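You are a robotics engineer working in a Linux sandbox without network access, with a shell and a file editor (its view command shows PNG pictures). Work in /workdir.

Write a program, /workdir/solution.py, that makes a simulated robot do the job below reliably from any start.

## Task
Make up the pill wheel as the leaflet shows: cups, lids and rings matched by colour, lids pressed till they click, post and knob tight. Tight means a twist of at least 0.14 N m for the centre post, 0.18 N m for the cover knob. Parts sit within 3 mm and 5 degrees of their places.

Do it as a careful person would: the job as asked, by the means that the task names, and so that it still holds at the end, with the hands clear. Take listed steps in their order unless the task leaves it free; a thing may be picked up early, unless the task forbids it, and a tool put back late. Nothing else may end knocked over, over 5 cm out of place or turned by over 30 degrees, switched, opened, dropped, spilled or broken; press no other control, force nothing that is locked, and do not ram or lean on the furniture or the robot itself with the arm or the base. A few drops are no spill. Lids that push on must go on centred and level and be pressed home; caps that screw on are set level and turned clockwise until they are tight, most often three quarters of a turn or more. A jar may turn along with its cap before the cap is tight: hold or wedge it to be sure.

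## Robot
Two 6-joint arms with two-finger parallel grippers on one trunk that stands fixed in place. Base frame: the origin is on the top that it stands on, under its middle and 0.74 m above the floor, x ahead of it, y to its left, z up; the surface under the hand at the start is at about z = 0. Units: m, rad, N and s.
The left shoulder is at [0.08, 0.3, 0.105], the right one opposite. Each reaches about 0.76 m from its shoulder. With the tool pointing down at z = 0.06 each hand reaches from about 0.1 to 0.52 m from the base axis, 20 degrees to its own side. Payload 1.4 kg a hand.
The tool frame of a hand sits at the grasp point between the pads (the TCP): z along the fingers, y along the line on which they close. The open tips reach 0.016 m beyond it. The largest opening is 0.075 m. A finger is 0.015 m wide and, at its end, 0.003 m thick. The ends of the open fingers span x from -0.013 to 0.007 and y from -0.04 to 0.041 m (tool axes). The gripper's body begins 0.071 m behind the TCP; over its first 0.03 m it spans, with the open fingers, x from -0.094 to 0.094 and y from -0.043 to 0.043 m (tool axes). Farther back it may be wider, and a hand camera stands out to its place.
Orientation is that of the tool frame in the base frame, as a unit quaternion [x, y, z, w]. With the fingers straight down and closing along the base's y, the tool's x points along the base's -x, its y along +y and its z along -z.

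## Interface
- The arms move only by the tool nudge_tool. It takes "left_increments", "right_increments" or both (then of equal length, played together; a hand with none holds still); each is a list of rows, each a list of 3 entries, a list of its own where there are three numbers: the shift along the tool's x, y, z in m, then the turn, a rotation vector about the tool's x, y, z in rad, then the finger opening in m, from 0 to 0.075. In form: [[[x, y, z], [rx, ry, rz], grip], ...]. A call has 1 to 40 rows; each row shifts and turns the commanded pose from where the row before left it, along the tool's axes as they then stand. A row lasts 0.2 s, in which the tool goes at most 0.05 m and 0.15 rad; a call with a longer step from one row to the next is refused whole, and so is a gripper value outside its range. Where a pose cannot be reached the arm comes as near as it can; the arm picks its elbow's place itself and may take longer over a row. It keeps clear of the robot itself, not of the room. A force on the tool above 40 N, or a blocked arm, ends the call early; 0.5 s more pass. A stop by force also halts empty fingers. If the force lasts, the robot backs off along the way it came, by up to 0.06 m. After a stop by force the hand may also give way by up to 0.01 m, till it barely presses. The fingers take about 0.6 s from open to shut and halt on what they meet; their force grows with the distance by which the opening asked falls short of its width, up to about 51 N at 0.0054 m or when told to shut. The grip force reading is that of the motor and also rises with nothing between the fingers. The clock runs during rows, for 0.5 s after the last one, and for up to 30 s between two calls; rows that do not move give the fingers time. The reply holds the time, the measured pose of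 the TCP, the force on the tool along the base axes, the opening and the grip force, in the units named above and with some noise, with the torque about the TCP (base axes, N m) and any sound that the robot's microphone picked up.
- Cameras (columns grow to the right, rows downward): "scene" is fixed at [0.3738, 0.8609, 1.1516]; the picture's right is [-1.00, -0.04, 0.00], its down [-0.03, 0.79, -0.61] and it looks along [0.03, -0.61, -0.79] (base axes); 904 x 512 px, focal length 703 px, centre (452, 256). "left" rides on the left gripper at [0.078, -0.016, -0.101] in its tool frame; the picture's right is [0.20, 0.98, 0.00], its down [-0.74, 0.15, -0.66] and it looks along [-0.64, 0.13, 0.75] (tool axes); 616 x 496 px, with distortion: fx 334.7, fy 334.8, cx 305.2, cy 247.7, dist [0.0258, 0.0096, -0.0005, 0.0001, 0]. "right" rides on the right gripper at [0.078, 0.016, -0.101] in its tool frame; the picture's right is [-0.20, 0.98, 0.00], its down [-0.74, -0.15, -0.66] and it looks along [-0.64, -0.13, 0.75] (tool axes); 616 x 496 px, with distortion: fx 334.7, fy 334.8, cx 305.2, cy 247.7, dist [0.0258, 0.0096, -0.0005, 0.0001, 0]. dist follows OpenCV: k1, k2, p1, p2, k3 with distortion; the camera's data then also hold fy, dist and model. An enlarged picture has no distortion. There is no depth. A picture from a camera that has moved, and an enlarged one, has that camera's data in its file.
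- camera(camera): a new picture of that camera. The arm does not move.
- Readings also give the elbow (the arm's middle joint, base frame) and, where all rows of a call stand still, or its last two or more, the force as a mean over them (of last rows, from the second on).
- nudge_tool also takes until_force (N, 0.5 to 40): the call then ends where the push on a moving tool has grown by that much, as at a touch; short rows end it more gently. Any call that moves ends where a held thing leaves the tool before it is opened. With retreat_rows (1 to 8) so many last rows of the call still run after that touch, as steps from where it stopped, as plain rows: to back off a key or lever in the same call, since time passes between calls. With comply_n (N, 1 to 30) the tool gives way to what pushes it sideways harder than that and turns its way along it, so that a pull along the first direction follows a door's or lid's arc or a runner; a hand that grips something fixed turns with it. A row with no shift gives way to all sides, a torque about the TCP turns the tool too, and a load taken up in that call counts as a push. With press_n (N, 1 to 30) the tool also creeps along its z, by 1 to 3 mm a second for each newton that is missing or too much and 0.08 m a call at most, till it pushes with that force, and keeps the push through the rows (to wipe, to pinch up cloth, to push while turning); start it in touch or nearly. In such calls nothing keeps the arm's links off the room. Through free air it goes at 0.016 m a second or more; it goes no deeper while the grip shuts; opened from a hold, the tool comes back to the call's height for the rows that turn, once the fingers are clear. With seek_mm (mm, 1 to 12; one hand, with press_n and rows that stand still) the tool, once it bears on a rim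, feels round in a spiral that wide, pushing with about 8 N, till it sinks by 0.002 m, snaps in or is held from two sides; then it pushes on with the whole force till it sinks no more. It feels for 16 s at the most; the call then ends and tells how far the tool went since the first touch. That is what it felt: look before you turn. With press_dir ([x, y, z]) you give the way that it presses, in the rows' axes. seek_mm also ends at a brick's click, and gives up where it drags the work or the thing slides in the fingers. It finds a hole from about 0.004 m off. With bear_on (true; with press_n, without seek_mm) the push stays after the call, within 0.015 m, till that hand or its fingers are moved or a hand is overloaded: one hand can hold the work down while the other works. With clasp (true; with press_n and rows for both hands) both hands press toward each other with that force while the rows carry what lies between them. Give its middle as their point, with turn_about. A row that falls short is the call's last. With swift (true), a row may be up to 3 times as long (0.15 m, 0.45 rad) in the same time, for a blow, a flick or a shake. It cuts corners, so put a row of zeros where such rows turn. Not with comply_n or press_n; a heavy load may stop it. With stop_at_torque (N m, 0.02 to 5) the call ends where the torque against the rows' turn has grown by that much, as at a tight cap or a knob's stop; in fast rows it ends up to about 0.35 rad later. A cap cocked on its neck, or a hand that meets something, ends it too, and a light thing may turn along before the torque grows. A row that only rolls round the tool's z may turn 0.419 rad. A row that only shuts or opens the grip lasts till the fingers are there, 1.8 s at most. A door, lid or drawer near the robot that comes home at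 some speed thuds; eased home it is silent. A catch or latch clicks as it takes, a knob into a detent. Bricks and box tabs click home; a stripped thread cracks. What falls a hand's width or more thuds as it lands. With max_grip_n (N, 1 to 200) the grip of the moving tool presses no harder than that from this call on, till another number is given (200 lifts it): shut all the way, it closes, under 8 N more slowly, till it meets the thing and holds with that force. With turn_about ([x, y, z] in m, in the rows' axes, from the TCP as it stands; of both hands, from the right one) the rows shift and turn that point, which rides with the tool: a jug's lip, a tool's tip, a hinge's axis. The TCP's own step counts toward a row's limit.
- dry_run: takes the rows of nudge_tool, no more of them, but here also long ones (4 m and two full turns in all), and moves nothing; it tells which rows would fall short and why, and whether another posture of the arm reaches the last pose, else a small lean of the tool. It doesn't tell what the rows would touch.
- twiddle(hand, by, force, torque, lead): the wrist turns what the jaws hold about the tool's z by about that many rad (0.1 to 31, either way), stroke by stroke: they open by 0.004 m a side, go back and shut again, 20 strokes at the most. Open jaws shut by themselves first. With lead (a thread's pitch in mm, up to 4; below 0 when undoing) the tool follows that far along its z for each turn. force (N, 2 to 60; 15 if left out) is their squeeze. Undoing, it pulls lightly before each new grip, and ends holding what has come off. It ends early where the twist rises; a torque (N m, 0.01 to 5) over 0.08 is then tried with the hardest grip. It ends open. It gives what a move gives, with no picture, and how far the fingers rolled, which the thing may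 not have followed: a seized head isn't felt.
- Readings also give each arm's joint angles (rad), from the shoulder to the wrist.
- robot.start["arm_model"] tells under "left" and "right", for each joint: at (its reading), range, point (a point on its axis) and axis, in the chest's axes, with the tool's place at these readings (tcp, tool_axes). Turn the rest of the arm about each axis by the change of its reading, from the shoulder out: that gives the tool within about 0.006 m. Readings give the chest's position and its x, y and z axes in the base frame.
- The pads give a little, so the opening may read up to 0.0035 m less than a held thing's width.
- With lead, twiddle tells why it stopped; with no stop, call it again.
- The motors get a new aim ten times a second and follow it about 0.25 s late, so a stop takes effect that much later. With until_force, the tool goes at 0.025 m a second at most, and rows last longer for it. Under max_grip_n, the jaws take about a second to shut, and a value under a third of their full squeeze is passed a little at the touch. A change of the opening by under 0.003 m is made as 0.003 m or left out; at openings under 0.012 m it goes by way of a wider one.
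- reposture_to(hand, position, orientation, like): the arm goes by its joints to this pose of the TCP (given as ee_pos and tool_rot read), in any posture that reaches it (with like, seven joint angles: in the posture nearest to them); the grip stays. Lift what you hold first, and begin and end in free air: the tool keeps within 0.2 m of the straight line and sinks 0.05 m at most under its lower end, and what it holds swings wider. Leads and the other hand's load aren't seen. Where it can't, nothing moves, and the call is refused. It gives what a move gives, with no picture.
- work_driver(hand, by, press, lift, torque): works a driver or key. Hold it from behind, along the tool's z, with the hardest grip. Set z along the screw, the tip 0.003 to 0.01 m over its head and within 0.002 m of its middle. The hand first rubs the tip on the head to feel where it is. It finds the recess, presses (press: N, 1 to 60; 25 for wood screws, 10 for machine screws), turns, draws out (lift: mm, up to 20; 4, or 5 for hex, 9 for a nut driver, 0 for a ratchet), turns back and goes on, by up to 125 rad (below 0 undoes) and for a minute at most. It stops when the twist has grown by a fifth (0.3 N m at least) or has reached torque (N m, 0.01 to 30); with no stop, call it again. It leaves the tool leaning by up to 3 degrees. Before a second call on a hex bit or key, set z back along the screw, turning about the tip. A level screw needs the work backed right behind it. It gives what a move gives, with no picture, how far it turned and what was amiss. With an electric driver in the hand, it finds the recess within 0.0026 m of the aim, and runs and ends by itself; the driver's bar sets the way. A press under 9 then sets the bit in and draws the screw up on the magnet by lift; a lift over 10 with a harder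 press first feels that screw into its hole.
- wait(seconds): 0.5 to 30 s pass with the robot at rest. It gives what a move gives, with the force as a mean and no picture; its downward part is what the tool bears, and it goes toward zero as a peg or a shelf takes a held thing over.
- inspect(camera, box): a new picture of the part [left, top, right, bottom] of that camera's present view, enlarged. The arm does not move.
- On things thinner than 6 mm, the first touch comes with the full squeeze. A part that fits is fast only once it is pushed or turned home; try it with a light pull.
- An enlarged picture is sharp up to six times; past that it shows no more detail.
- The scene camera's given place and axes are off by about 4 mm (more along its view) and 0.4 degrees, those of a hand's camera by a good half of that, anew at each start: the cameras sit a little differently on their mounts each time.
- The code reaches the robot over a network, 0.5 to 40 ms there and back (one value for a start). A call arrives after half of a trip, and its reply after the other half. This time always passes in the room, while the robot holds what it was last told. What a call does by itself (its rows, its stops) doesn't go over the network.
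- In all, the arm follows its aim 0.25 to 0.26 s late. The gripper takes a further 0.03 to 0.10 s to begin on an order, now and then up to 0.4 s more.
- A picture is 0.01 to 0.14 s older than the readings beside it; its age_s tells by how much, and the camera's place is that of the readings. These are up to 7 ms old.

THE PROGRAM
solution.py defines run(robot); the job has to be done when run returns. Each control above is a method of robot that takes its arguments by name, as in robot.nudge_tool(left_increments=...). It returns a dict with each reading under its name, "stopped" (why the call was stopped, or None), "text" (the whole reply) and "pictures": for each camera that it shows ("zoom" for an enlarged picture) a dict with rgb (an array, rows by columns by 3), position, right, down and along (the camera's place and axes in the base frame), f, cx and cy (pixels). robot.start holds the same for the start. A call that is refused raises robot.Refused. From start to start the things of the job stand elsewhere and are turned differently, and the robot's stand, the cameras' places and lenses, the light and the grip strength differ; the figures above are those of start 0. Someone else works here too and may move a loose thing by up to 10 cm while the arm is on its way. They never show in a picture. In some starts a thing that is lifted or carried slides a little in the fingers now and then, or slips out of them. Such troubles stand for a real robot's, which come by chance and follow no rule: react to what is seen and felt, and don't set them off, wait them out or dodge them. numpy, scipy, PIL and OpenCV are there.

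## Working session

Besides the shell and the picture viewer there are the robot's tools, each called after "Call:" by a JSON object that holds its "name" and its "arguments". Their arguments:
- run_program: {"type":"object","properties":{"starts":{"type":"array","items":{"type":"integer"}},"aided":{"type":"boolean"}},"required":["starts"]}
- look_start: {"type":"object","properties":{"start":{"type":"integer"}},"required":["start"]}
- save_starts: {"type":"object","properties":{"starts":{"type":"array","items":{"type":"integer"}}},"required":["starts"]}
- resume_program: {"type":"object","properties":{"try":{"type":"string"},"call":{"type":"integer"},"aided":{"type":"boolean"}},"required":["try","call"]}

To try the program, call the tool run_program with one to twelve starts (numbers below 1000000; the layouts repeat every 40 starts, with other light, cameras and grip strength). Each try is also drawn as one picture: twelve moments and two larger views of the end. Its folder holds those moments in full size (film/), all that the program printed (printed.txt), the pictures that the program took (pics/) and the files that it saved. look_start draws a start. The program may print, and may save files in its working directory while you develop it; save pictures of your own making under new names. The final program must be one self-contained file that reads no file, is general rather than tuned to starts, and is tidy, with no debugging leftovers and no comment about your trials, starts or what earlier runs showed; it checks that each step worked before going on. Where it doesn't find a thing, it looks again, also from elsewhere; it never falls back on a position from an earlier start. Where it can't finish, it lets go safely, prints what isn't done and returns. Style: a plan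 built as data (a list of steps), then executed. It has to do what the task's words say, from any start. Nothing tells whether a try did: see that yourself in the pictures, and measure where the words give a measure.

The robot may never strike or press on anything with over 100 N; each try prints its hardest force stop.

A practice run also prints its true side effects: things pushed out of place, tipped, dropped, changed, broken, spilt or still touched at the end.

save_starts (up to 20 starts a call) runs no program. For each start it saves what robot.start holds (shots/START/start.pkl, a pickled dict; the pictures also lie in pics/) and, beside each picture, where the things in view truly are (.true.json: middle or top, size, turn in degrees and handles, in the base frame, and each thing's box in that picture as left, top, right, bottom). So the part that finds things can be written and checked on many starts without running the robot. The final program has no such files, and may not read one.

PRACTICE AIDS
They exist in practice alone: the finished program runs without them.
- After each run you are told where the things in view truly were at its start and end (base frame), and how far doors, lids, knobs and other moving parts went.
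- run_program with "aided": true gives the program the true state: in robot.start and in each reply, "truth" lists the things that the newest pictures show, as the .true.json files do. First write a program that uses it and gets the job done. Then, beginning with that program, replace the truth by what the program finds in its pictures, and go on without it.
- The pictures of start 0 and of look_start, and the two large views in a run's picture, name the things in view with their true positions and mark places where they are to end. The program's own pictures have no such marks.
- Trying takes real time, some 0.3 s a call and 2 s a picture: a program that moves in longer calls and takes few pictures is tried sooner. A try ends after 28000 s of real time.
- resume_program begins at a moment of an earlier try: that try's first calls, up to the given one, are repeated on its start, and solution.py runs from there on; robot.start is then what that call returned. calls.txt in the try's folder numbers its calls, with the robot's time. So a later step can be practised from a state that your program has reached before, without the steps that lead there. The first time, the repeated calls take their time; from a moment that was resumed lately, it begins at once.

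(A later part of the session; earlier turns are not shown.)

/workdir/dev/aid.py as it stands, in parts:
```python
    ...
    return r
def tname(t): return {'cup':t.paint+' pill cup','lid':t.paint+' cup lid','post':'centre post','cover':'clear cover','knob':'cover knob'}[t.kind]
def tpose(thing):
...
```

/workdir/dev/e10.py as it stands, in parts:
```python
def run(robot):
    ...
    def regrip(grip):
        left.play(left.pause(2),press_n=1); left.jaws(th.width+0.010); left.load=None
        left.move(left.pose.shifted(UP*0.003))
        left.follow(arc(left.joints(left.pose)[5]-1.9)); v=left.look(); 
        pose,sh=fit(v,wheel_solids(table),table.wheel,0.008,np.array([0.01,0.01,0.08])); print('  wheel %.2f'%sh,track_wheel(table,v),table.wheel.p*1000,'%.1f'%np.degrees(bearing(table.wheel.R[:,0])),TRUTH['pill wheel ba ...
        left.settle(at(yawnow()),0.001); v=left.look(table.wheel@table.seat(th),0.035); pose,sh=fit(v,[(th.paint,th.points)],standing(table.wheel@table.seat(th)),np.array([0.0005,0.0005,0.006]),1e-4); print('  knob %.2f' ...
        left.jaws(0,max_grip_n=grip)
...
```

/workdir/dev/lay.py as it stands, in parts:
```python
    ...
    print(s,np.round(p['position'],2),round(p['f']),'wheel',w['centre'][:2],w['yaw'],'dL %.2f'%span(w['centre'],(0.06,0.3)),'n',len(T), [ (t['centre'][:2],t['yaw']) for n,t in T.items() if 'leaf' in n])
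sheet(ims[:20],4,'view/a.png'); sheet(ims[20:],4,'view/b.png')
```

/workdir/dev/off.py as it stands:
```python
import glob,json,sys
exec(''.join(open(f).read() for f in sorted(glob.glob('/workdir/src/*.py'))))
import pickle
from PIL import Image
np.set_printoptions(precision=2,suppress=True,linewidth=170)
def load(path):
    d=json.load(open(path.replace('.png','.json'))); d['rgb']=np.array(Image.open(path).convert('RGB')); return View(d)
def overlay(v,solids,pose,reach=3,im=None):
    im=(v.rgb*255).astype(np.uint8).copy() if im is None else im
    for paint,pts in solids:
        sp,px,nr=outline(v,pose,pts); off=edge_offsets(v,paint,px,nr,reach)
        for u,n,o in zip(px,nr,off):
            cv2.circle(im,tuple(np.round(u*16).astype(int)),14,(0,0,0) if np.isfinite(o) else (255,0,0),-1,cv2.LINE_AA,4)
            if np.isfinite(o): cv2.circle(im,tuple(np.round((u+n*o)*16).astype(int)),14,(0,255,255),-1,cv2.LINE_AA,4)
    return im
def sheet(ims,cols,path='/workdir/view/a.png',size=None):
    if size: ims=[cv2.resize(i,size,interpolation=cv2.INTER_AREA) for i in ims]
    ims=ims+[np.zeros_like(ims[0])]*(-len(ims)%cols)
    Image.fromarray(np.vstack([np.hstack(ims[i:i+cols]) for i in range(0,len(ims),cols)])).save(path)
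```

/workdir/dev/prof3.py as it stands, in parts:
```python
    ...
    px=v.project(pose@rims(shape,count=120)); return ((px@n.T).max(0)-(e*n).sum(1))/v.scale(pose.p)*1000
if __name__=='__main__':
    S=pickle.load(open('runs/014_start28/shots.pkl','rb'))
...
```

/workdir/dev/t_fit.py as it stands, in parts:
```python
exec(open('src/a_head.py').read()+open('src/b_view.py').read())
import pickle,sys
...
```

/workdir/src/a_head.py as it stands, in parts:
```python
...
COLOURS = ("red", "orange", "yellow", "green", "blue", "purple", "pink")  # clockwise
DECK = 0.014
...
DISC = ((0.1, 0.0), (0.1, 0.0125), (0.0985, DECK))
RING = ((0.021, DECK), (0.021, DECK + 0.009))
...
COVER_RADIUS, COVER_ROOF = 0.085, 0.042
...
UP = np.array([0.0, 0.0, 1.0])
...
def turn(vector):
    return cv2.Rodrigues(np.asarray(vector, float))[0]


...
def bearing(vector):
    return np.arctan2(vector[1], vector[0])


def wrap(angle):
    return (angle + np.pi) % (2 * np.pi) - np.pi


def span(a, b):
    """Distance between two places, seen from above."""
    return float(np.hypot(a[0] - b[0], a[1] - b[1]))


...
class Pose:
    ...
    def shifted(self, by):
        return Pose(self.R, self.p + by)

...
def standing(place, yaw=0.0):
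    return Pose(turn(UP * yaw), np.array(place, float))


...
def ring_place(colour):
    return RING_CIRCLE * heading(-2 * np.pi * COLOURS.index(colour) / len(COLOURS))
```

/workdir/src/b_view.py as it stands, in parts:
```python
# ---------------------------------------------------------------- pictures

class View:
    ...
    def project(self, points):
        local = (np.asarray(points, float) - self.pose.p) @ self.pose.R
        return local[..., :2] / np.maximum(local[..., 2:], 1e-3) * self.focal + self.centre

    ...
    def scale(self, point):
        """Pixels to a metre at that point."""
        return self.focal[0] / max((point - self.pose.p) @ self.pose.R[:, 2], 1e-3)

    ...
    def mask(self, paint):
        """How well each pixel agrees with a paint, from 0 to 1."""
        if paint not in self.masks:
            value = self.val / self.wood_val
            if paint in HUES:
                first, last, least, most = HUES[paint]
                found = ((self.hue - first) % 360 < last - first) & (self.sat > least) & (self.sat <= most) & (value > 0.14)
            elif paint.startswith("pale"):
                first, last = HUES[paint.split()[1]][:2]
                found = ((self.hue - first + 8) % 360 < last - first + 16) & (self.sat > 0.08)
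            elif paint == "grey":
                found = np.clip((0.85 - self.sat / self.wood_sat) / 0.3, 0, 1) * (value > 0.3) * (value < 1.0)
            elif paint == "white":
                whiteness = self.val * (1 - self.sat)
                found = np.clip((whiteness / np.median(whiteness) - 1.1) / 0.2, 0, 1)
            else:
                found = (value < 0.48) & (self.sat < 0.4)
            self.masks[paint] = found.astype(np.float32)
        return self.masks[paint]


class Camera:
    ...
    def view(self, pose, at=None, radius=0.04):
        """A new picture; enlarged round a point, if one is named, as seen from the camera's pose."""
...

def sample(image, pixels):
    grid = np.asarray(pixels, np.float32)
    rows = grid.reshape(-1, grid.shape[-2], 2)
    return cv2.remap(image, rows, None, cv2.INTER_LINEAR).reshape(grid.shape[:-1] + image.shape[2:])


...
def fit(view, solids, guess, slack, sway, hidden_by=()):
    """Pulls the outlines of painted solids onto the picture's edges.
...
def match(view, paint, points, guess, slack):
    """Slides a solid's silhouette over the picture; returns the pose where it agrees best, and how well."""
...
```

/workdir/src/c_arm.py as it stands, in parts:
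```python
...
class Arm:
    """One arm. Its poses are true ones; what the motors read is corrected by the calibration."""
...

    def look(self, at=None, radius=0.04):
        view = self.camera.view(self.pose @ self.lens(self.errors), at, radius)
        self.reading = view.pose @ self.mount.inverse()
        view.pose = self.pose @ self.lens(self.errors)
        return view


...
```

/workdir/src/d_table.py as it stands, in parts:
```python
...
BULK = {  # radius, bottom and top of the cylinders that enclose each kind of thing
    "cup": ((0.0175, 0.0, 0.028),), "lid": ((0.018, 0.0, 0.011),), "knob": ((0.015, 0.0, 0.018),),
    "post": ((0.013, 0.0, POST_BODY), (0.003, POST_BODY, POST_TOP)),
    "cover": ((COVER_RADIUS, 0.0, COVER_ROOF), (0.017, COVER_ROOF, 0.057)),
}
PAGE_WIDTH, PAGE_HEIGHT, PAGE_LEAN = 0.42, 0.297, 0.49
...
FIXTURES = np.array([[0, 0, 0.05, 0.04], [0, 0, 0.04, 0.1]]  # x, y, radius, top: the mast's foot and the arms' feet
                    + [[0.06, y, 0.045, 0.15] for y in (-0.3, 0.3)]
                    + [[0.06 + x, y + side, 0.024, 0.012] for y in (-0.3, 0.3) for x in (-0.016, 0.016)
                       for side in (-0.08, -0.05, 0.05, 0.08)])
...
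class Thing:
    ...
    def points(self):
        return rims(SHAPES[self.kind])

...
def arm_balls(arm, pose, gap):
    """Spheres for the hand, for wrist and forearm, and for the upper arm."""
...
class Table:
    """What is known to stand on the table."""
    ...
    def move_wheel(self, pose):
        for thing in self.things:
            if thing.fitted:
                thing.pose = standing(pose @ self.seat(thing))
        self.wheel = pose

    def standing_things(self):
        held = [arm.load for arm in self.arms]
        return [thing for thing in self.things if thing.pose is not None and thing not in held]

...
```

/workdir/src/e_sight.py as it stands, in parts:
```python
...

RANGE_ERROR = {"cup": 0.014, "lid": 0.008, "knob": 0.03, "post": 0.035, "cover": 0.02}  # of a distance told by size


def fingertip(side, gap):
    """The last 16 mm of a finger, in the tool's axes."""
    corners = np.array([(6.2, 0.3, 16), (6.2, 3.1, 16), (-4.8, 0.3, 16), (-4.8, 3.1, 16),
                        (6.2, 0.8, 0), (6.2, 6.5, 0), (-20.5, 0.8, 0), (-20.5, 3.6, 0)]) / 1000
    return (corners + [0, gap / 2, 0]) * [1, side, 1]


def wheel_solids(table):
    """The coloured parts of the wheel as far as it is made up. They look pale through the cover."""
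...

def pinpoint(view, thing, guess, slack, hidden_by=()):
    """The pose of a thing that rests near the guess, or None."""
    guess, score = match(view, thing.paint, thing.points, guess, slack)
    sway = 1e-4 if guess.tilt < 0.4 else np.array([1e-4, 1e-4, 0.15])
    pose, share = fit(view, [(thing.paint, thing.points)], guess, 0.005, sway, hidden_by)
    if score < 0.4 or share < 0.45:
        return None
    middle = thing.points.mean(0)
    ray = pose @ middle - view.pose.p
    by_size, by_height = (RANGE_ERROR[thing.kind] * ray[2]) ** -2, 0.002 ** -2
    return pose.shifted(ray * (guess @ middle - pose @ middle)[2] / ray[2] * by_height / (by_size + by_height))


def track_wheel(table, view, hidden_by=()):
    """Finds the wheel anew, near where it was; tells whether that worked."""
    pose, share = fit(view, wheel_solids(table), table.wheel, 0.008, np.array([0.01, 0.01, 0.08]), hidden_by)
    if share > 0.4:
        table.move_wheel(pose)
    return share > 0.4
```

```bash
cd /workdir && git init -q 2>/dev/null; mkdir -p old && cp -r src old/src_$(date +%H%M) && cat > src/e_survey.py <<'E'
# ---------------------------------------------------------------- finding things

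CELL = 0.004
GRID = np.stack(np.meshgrid(np.arange(-0.2, 0.92, CELL), np.arange(-0.56, 0.8, CELL), [0.0], indexing="ij"), -1)[:, :, 0]
RANGE_ERROR = {"cup": 0.014, "lid": 0.008, "knob": 0.03, "post": 0.035, "cover": 0.015}  # of a distance told by size


def page_points(across, upward):
    return np.array([[-rise * np.sin(PAGE_LEAN), side, rise * np.cos(PAGE_LEAN)] for side in across for rise in upward])


def in_plain_sight(table, view, leaflet=True):
    """A mask of the picture without the arms and the leaflet."""
    free = np.ones(view.rgb.shape[:2], np.float32)
    for arm in table.arms:
        foot = [[*arm.root[:2], height, 0.04] for height in (0.02, 0.06)]
        for *middle, radius in np.vstack([foot, *arm_balls(arm, arm.pose, arm.gap)]):
            if radius > 0.015 and radius * view.scale(middle) < 0.2 * view.focal[0]:
                cv2.circle(free, view.project(middle).clip(-5000, 5000).astype(int).tolist(), int(1.2 * radius * view.scale(middle)), 0, -1)
    if leaflet and table.leaflet is not None:
        page = table.leaflet @ page_points(np.linspace(-0.51, 0.51, 9) * PAGE_WIDTH, np.linspace(0, PAGE_HEIGHT, 7))
        ahead = [point for point in page if view.scale(point) < view.focal[0] / 0.04]
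        if len(ahead) > 2:
            cv2.fillConvexPoly(free, cv2.convexHull(view.project(ahead).astype(np.int32)), 0)
    return free


def from_above(view, image, height):
    """The picture, laid out on the table's grid at that height."""
    return sample(image, view.project(GRID + UP * height))


def disc(radius):
    cells = np.arange(-int(radius / CELL), int(radius / CELL) + 1) * CELL
    return (np.hypot(*np.meshgrid(cells, cells)) <= radius).astype(np.float32)


def mean_round(image, radius):
    return cv2.filter2D(image, -1, disc(radius) / disc(radius).sum(), borderType=cv2.BORDER_CONSTANT)


def find_leaflet(table, view):
    """Fits the leaning page to the paper white in the picture."""
    free = in_plain_sight(table, view, leaflet=False)
    paper = cv2.GaussianBlur(view.mask("paper") * free, (0, 0), 1.5)
    across, upward = np.linspace(-0.5, 0.5, 15) * (PAGE_WIDTH - 0.016), np.linspace(0.008, PAGE_HEIGHT - 0.008, 9)
    page = page_points(across, upward)
    border = np.vstack([page_points(across, (-0.012, PAGE_HEIGHT + 0.012)), page_points(np.array([-0.5, 0.5]) * (PAGE_WIDTH + 0.024), upward)])

    def share(points, poses):
        cos, sin = np.cos(poses[:, 2:]), np.sin(poses[:, 2:])
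        x, y, z = points.T
        pixels = view.project(np.stack([poses[:, :1] + cos * x - sin * y, poses[:, 1:2] + sin * x + cos * y, z + 0 * cos], -1))
        return sample(paper, pixels).sum(1) / (sample(free, pixels).sum(1) + 0.15 * len(points))

    best, steps = np.array([0.5, 0.0, np.pi]), np.array([0.04, 0.05, 0.2])
    for shrink in (1.0, 0.12, 0.03):
        poses = best + shrink * steps * np.array(list(itertools.product(range(-9, 10), range(-10, 11), range(-7, 8))))
        scores = share(page, poses) - share(border, poses)
        best = poses[np.argmax(scores)]
    if scores.max() > 0.3:
        table.leaflet = standing([best[0], best[1], 0.0], best[2])
    return scores.max()


def find_wheel(table, eye, view):
    """Looks for the seven colours in their circle; tells whether they were found."""
    free = in_plain_sight(table, view)
    paints = [paint for paint, _ in wheel_solids(table)[:len(COLOURS)]]
    maps = [np.minimum(mean_round(from_above(view, view.mask(paint) * free, RING[1][1]), 0.026), 0.25) for paint in paints]
    options = []
    for yaw in np.radians(np.arange(0, 360, 6)):
        offsets = [np.round(turn(UP * yaw) @ ring_place(colour) / CELL).astype(int)[:2] for colour in COLOURS]
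        votes = sum(np.roll(found, -offset, (0, 1)) for found, offset in zip(maps, offsets))
        options.append((votes.max(), yaw, np.argmax(votes)))
    votes, yaw, cell = max(options)
    if votes < 0.6:
        return False
    guess = standing(GRID.reshape(-1, 3)[cell], yaw)
    close = eye.look(guess.p, 0.13)
    for slack in (0.014, 0.005):
        guess, share = fit(close, wheel_solids(table), guess, np.array([slack, slack, 0.0005]), np.array([1e-4, 1e-4, 0.15]))
    if share > 0.3:
        table.move_wheel(guess)
    return share > 0.3


def candidates(table, view, free, thing):
    """Places where the picture has a patch of the thing's colour and size that nothing else accounts for."""
    radius = 0.02 if thing.kind == "post" else thing.radius
    found = from_above(view, view.mask("clear" if thing.kind == "cover" else thing.paint) * free, BULK[thing.kind][0][2] / 2)
    score = mean_round(found, radius) - 0.8 * mean_round(found, 2.2 * radius)
    taken = [(other.middle, 0.02) for other in table.standing_things() if other is not thing and other.paint == thing.paint]
    taken += [(other.middle, COVER_RADIUS) for other in table.standing_things() if other is table.cover is not thing]
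    taken += [(table.wheel.p, 0.105)] if table.wheel is not None else []
    for place, reach in taken + [(fixture, fixture[2] + 0.01) for fixture in FIXTURES]:
        score[np.linalg.norm(GRID[..., :2] - place[:2], axis=2) < reach] = 0
    places = []
    while score.max() > 0.3 and len(places) < 4:
        places.append(GRID.reshape(-1, 3)[np.argmax(score)])
        score[np.linalg.norm(GRID - places[-1], axis=2) < 2 * radius] = 0
    return places


def lying(thing, middle, yaw):
    """The pose of the thing on its side, with its axis toward yaw."""
    axes = turn(UP * yaw) @ turn([0, np.pi / 2, 0])
    return Pose(axes, np.array([middle[0], middle[1], thing.width / 2]) - axes @ thing.points.mean(0))


def pinpoint(view, thing, guess, slack):
    """The pose of a thing that rests near the guess, and the share of its outline that is seen there."""
    guess, score = match(view, thing.paint, thing.points, guess, slack)
    sway = 1e-4 if guess.tilt < 0.4 else np.array([1e-4, 1e-4, 0.2])
    pose, share = fit(view, [(thing.paint, thing.points)], guess, 0.005, sway)
    middle = thing.points.mean(0)
    ray = pose @ middle - view.pose.p
    by_size, by_height = (RANGE_ERROR[thing.kind] * ray[2]) ** -2, 0.002 ** -2
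    rise = (guess @ middle - pose @ middle)[2] * by_height / (by_size + by_height)
    return pose.shifted(ray * rise / ray[2]), share * (score > 0.3)


E
python - <<'E'
p='src/b_view.py'; s=open(p).read()
s=s.replace('''            elif paint == "white":''','''            elif paint == "clear":
                found = np.clip((0.85 - self.sat / self.wood_sat) / 0.3, 0, 1) * (value > 0.45)
            elif paint == "paper":
                found = (self.sat < 0.55 * self.wood_sat) & (value > 0.6)
            elif paint == "white":''')
s=s.replace('''

def sample(image, pixels):''','''
    def look(self, at=None, radius=0.04):
        return self.view(self.given, at, radius)


def sample(image, pixels):''')
open(p,'w').write(s)
p='src/e_sight.py'; s=open(p).read()
a=s.index('RANGE_ERROR'); b=s.index('def fingertip'); s=s[:a]+s[b:]
a=s.index('def pinpoint'); b=s.index('def track_wheel'); s=s[:a]+s[b:]
open(p,'w').write(s)
E
cat > dev/sv1.py <<'E'
import sys,time; sys.path.insert(0,'dev')
from off import *
class Fake:
    def __init__(s,n): s.start=pickle.load(open(f'shots/{n}/start.pkl','rb')); s.T={t['name']:t for t in json.load(open(f'shots/{n}/pics/000_scene.true.json'))['things']}
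    def camera(s,camera): return s.start
    def inspect(s,camera,box):
        p=dict(s.start['pictures'][camera]); l,t,r,b=map(int,box); k=904/(r-l)
        p['rgb']=cv2.resize(p['rgb'][t:b,l:r],None,fx=k,fy=k,interpolation=cv2.INTER_CUBIC); p['f']*=k; p['cx']=(p['cx']-l+.5)*k-.5; p['cy']=(p['cy']-t+.5)*k-.5
        return {'pictures':{'zoom':p}}
def tname(t): return {'cup':t.paint+' pill cup','lid':t.paint+' cup lid','post':'centre post','cover':'clear cover','knob':'cover knob'}[t.kind]
if __name__=='__main__':
  ims=[]; out={}
  for n in range(40):
    r=Fake(n); table=Table([Arm(r,'left'),Arm(r,'right')]); eye=Camera(r,'scene'); v=eye.look(); t0=time.time()
    sc=find_leaflet(table,v); t1=time.time(); ok=find_wheel(table,eye,v); w=r.T['pill wheel base']; t2=time.time()
    free=in_plain_sight(table,v); im=(v.rgb*255*(0.6+0.4*free[...,None])).astype(np.uint8)
    if table.leaflet is not None:
        cv2.polylines(im,[v.project(table.leaflet@page_points((-.21,.21),(0,.297)))[[0,1,3,2]].astype(np.int32)],True,(255,0,0),2); out[n]=(table.leaflet.p.tolist(),bearing(table.leaflet.R[:,0]))
    miss=[];extra=0
    for th in table.things:
        C=candidates(table,v,free,th); t=r.T.get(tname(th))
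        for c in C: cv2.circle(im,v.project(c).astype(int).tolist(),14,(255,0,255),1)
        extra+=len(C)
        if t and 'box' in t and not any(span(c,t['centre'])<0.03 for c in C): miss.append(str(th))
    print(n,'leaf %.2f'%sc,table.leaflet and (table.leaflet.p[:2],round(np.degrees(bearing(table.leaflet.R[:,0])))),'wheel',ok and ((table.wheel.p[:2]-w['centre'][:2])*1000,round(np.degrees(wrap(bearing(table.wheel.R[:,0])-np.radians(w['yaw']-90))))),'cand',extra,'miss',miss,'%.1f %.1f %.1f'%(t1-t0,t2-t1,time.time()-t2))
    cv2.putText(im,str(n),(5,45),0,1.6,(255,0,0),3); ims.append(im)
  sheet(ims[:20],4,'view/a.png',(452,256)); sheet(ims[20:],4,'view/b.png',(452,256)); pickle.dump(out,open('dev/leaflets.pkl','wb'))
E
python dev/sv1.py
```

```text
0 leaf 0.61 (array([ 0.45, -0.16]), 136) wheel False cand 32 miss ['post', 'blue cup'] 0.2 0.1 0.8
1 leaf 0.58 (array([ 0.56, -0.08]), 169) wheel (array([  8.19, -10.6 ]), 0) cand 31 miss ['post', 'orange lid'] 0.2 0.2 0.8
2 leaf 0.73 (array([ 0.43, -0.09]), 138) wheel (array([-5.4 , -0.18]), 0) cand 30 miss ['yellow cup', 'purple cup'] 0.1 0.2 0.8
3 leaf 0.57 (array([ 0.41, -0.14]), 135) wheel (array([-4.3 ,  3.99]), 0) cand 35 miss [] 0.1 0.2 0.8
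4 leaf 0.63 (array([ 0.43, -0.22]), 137) wheel (array([10.31, -0.78]), 0) cand 29 miss ['yellow cup', 'cover'] 0.1 0.2 0.8
5 leaf 0.66 (array([ 0.47, -0.14]), 132) wheel (array([ 0.31, 11.12]), 0) cand 24 miss ['orange cup', 'purple cup', 'orange lid', 'purple lid'] 0.1 0.2 0.8
6 leaf 0.69 (array([ 0.54, -0.07]), 179) wheel False cand 31 miss ['red cup'] 0.1 0.2 0.8
7 leaf 0.64 (array([ 0.49, -0.17]), 138) wheel False cand 33 miss ['green cup'] 0.1 0.2 0.8
8 leaf 0.43 (array([ 0.61, -0.02]), 174) wheel False cand 37 miss [] 0.1 0.1 0.8
9 leaf 0.71 (array([0.54, 0.2 ]), 178) wheel (array([-6.43,  8.37]), 1) cand 38 miss ['pink cup', 'orange lid', 'cover'] 0.1 0.2 0.8
10 leaf 0.63 (array([0.53, 0.08]), -180) wheel (array([-1.29,  7.53]), -1) cand 28 miss ['red cup', 'yellow cup', 'blue cup', 'cover'] 0.1 0.2 0.8
11 leaf 0.36 (array([ 0.41, -0.21]), 138) wheel False cand 33 miss ['orange cup', 'purple lid'] 0.2 0.1 0.8
12 leaf 0.59 (array([ 0.59, -0.06]), -179) wheel False cand 38 miss [] 0.1 0.2 0.8
13 leaf 0.67 (array([ 0.42, -0.17]), 147) wheel (array([12.82,  7.24]), 0) cand 32 miss ['yellow cup', 'green cup', 'cover'] 0.1 0.1 0.8
14 leaf 0.64 (array([ 0.42, -0.15]), 136) wheel False cand 43 miss [] 0.1 0.2 0.9
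15 leaf 0.67 (array([ 0.49, -0.1 ]), 136) wheel (array([5.35, 7.21]), 1) cand 32 miss ['red cup', 'cover'] 0.1 0.2 0.8
16 leaf 0.69 (array([0.54, 0.1 ]), 178) wheel (array([-2.68,  1.99]), 0) cand 28 miss ['orange cup', 'yellow lid'] 0.1 0.2 0.9
17 leaf 0.71 (array([ 0.43, -0.11]), 137) wheel (array([-0.25,  6.43]), 1) cand 37 miss ['yellow cup'] 0.1 0.2 0.8
18 leaf 0.62 (array([ 0.57, -0.05]), 175) wheel (array([-16.43,  -0.65]), 0) cand 34 miss ['post', 'green lid'] 0.1 0.2 0.8
19 leaf 0.70 (array([0.47, 0.08]), 179) wheel False cand 34 miss [] 0.1 0.1 0.8
20 leaf 0.60 (array([ 0.4 , -0.22]), 136) wheel False cand 37 miss ['red cup', 'red lid', 'purple lid'] 0.1 0.2 0.8
21 leaf 0.53 (array([ 0.62, -0.2 ]), -105) wheel False cand 36 miss [] 0.1 0.1 0.8
22 leaf 0.52 (array([ 0.49, -0.07]), 123) wheel (array([ 2.78, -3.95]), 0) cand 37 miss [] 0.1 0.2 0.9
23 leaf 0.73 (array([ 0.46, -0.1 ]), 136) wheel (array([2.25, 1.39]), 0) cand 33 miss [] 0.1 0.2 0.8
24 leaf 0.54 (array([ 0.44, -0.15]), 137) wheel (array([-13.24,   0.97]), 1) cand 44 miss ['orange cup', 'yellow lid'] 0.1 0.2 0.8
25 leaf 0.48 (array([ 0.54, -0.09]), 121) wheel False cand 35 miss ['orange cup', 'green cup', 'cover'] 0.1 0.1 0.7
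26 leaf 0.71 (array([ 0.54, -0.07]), 173) wheel (array([-10.84,   6.55]), 0) cand 28 miss ['red cup'] 0.1 0.2 0.8
27 leaf 0.63 (array([0.57, 0.01]), -174) wheel False cand 42 miss [] 0.1 0.1 0.8
28 leaf 0.75 (array([ 0.57, -0.09]), 177) wheel (array([-7.09, -6.68]), 0) cand 29 miss ['green cup', 'green lid'] 0.1 0.2 0.8
29 leaf 0.63 (array([0.56, 0.11]), 179) wheel (array([ 2.42, 11.43]), 0) cand 34 miss ['cover'] 0.2 0.2 0.8
30 leaf 0.69 (array([0.53, 0.13]), 180) wheel (array([-1.11, -0.87]), 0) cand 31 miss ['yellow cup', 'pink cup', 'cover'] 0.1 0.2 0.8
31 leaf 0.70 (array([ 0.53, -0.08]), 138) wheel (array([5.2 , 6.84]), 0) cand 36 miss ['pink cup', 'cover'] 0.1 0.2 0.8
32 leaf 0.62 (array([0.49, 0.23]), 173) wheel False cand 49 miss ['post', 'orange cup', 'yellow lid', 'cover'] 0.1 0.1 0.8
33 leaf 0.69 (array([ 0.46, -0.1 ]), 136) wheel False cand 41 miss [] 0.2 0.2 0.8
34 leaf 0.63 (array([ 0.57, -0.02]), 180) wheel (array([0.71, 6.91]), 0) cand 32 miss ['orange lid', 'yellow lid', 'cover'] 0.1 0.2 0.8
35 leaf 0.45 (array([0.58, 0.11]), -176) wheel False cand 34 miss [] 0.1 0.1 0.8
36 leaf 0.63 (array([ 0.42, -0.06]), 138) wheel False cand 45 miss [] 0.1 0.2 0.9
37 leaf 0.71 (array([ 0.46, -0.09]), 138) wheel (array([-1.29,  3.29]), 0) cand 46 miss ['purple cup'] 0.2 0.2 0.8
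38 leaf 0.59 (array([0.54, 0.  ]), -178) wheel (array([3.05, 0.68]), 0) cand 36 miss [] 0.1 0.2 0.8
39 leaf 0.58 (array([ 0.44, -0.16]), 129) wheel (array([-3.27, -3.52]), -1) cand 37 miss [] 0.1 0.2 0.9
```

View /workdir/view/b.png

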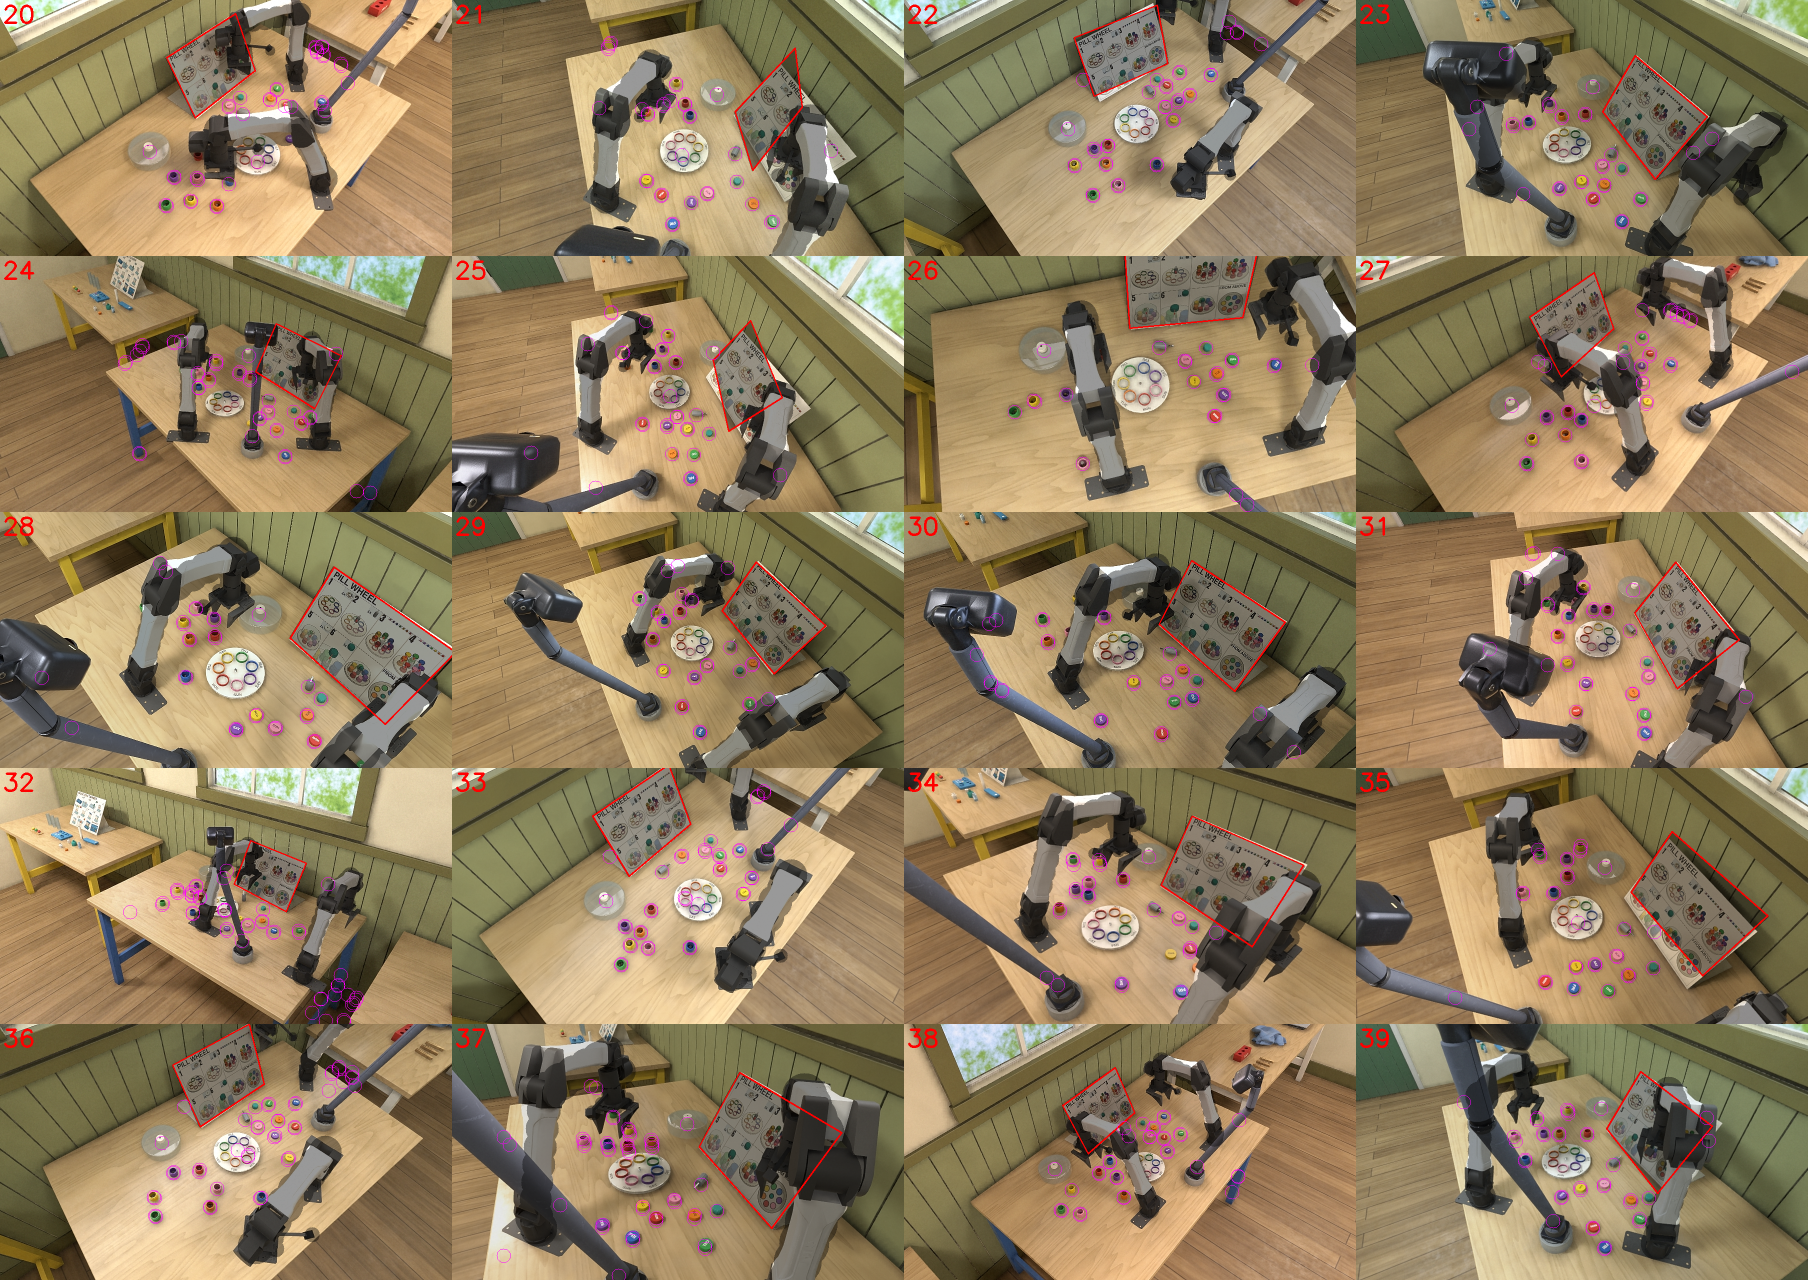

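```bash
cd /workdir && python - <<'E'
p='src/e_survey.py'; s=open(p).read()
a=s.index('    best, steps = np.array'); b=s.index('def find_wheel')
s=s[:a]+'''    poses = np.array(list(itertools.product(np.arange(0.15, 0.9, 0.04), np.arange(-0.5, 0.55, 0.05), np.pi + np.arange(-1.4, 1.5, 0.2))))
    around = np.array(list(itertools.product((-1, 0, 1), repeat=3))) * [0.02, 0.025, 0.1]
    poses = poses[np.argsort(share(border, poses) - 2 * share(page, poses))[:60]]
    for shrink in (1.0, 1.0, 0.5, 0.5, 0.25, 0.25, 0.12, 0.12):
        trials = (poses[:, None] + shrink * around).reshape(-1, 3)
        scores = (share(page, trials) - share(border, trials)).reshape(len(poses), -1)
        poses += shrink * around[scores.argmax(1)]
    x, y, yaw = poses[scores.max(1).argmax()]
    if scores.max() > 0.3:
        table.leaflet = standing([x, y, 0.0], yaw)
    return scores.max()


'''+s[b:]
s=s.replace('''    maps = [np.minimum(mean_round(from_above(view, view.mask(paint) * free, RING[1][1]), 0.026), 0.25) for paint in paints]
''','''    maps = [np.minimum(mean_round(from_above(view, view.mask(paint) * free, RING[1][1]), 0.026), 0.12) for paint in paints]
    deck = mean_round(from_above(view, view.mask("paper") * free, DECK), DISC[0][0])
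''').replace("votes = sum(np.roll(found, -offset, (0, 1)) for found, offset in zip(maps, offsets))","votes = 0.6 * deck + sum(np.roll(found, -offset, (0, 1)) for found, offset in zip(maps, offsets))")
s=s.replace("    if votes < 0.6:\n","    print('   votes %.2f'%votes,end=' ')\n    if votes < 0.4:\n").replace("    if share > 0.3:\n        table.move","    print('share %.2f'%share,end=' ')\n    if share > 0.3:\n        table.move")
open(p,'w').write(s)
E
python dev/sv1.py | sed 's/ cand.*//; s/array//g'
```

```text
   votes 0.45 share 0.00 0 leaf 0.61 (([ 0.41, -0.2 ]), 135) wheel False
   votes 0.76 share 0.63 1 leaf 0.59 (([ 0.56, -0.08]), 170) wheel (([  8.19, -10.6 ]), 0)
   votes 1.17 share 0.79 2 leaf 0.73 (([ 0.44, -0.08]), 138) wheel (([-5.41, -0.18]), 0)
   votes 1.26 share 0.83 3 leaf 0.57 (([ 0.41, -0.14]), 135) wheel (([-4.3,  4. ]), 0)
   votes 1.26 share 0.71 4 leaf 0.63 (([ 0.44, -0.22]), 137) wheel (([10.31, -0.78]), 0)
   votes 1.18 share 0.86 5 leaf 0.65 (([ 0.47, -0.14]), 132) wheel (([ 0.31, 11.12]), 0)
   votes 0.55 share 0.54 6 leaf 0.69 (([ 0.54, -0.07]), 179) wheel (([-1.34, -7.97]), 0)
   votes 0.90 share 0.89 7 leaf 0.63 (([ 0.49, -0.17]), 138) wheel (([ 3.06, -1.89]), 0)
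   votes 0.39 8 leaf 0.57 (([ 0.59, -0.03]), -179) wheel False
   votes 1.28 share 0.82 9 leaf 0.70 (([0.54, 0.19]), 178) wheel (([-6.42,  8.39]), 1)
   votes 1.11 share 0.86 10 leaf 0.72 (([0.52, 0.09]), 177) wheel (([-1.29,  7.53]), -1)
   votes 0.72 share 0.65 11 leaf 0.36 (([ 0.41, -0.21]), 138) wheel (([ 4.09, -3.43]), 0)
   votes 0.49 share 0.04 12 leaf 0.58 (([ 0.59, -0.06]), -179) wheel False
   votes 0.77 share 0.45 13 leaf 0.66 (([ 0.42, -0.17]), 146) wheel (([12.83,  7.25]), 0)
   votes 0.65 share 0.67 14 leaf 0.63 (([ 0.42, -0.16]), 136) wheel (([ 0.37, -6.44]), 0)
   votes 1.13 share 0.63 15 leaf 0.66 (([ 0.49, -0.1 ]), 136) wheel (([5.33, 7.21]), 1)
   votes 1.24 share 0.84 16 leaf 0.69 (([0.54, 0.1 ]), 178) wheel (([-2.68,  1.99]), 0)
   votes 1.07 share 0.84 17 leaf 0.71 (([ 0.44, -0.11]), 137) wheel (([-0.25,  6.43]), 1)
   votes 0.85 share 0.50 18 leaf 0.61 (([ 0.58, -0.06]), 175) wheel (([-16.43,  -0.65]), 0)
   votes 0.38 19 leaf 0.70 (([0.48, 0.08]), 179) wheel False
   votes 0.65 share 0.81 20 leaf 0.60 (([ 0.4 , -0.22]), 136) wheel (([ 7.37, -8.33]), 0)
   votes 0.93 share 0.88 21 leaf 0.66 (([ 0.49, -0.14]), 136) wheel (([ 1.96, -6.33]), 0)
   votes 0.97 share 0.83 22 leaf 0.70 (([ 0.48, -0.07]), 130) wheel (([ 2.78, -3.95]), 0)
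   votes 1.28 share 0.85 23 leaf 0.72 (([ 0.46, -0.1 ]), 136) wheel (([2.25, 1.39]), 0)
   votes 1.09 share 0.71 24 leaf 0.54 (([ 0.44, -0.15]), 135) wheel (([-13.26,   0.97]), 1)
   votes 0.82 share 0.80 25 leaf 0.64 (([ 0.46, -0.16]), 141) wheel (([5.06, 6.17]), 1)
   votes 1.01 share 0.94 26 leaf 0.71 (([ 0.54, -0.07]), 174) wheel (([-10.84,   6.55]), 0)
   votes 0.45 share 0.03 27 leaf 0.62 (([0.57, 0.01]), -174) wheel False
   votes 1.29 share 0.89 28 leaf 0.75 (([ 0.57, -0.09]), 178) wheel (([-7.09, -6.68]), 0)
   votes 1.16 share 0.74 29 leaf 0.65 (([0.56, 0.11]), 178) wheel (([ 2.42, 11.43]), 0)
   votes 1.26 share 0.87 30 leaf 0.69 (([0.53, 0.13]), 180) wheel (([-1.11, -0.87]), 0)
   votes 1.08 share 0.85 31 leaf 0.70 (([ 0.53, -0.08]), 138) wheel (([5.2 , 6.84]), 0)
   votes 0.51 share 0.12 32 leaf 0.62 (([0.49, 0.23]), 173) wheel False
   votes 0.96 share 0.83 33 leaf 0.69 (([ 0.46, -0.09]), 136) wheel (([3.62, 1.11]), 0)
   votes 1.29 share 0.90 34 leaf 0.63 (([ 0.57, -0.02]), 179) wheel (([0.72, 6.91]), 0)
   votes 1.12 share 0.89 35 leaf 0.62 (([0.52, 0.09]), 180) wheel (([-5.75,  0.35]), 0)
   votes 0.89 share 0.83 36 leaf 0.63 (([ 0.42, -0.06]), 138) wheel (([3.61, 1.76]), -1)
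   votes 1.23 share 0.85 37 leaf 0.70 (([ 0.46, -0.09]), 137) wheel (([-1.3 ,  3.28]), 0)
   votes 0.75 share 0.50 38 leaf 0.59 (([0.55, 0.  ]), -178) wheel (([3.05, 0.68]), 0)
   votes 1.09 share 0.78 39 leaf 0.58 (([ 0.44, -0.16]), 129) wheel (([-3.26, -3.52]), -1)
```

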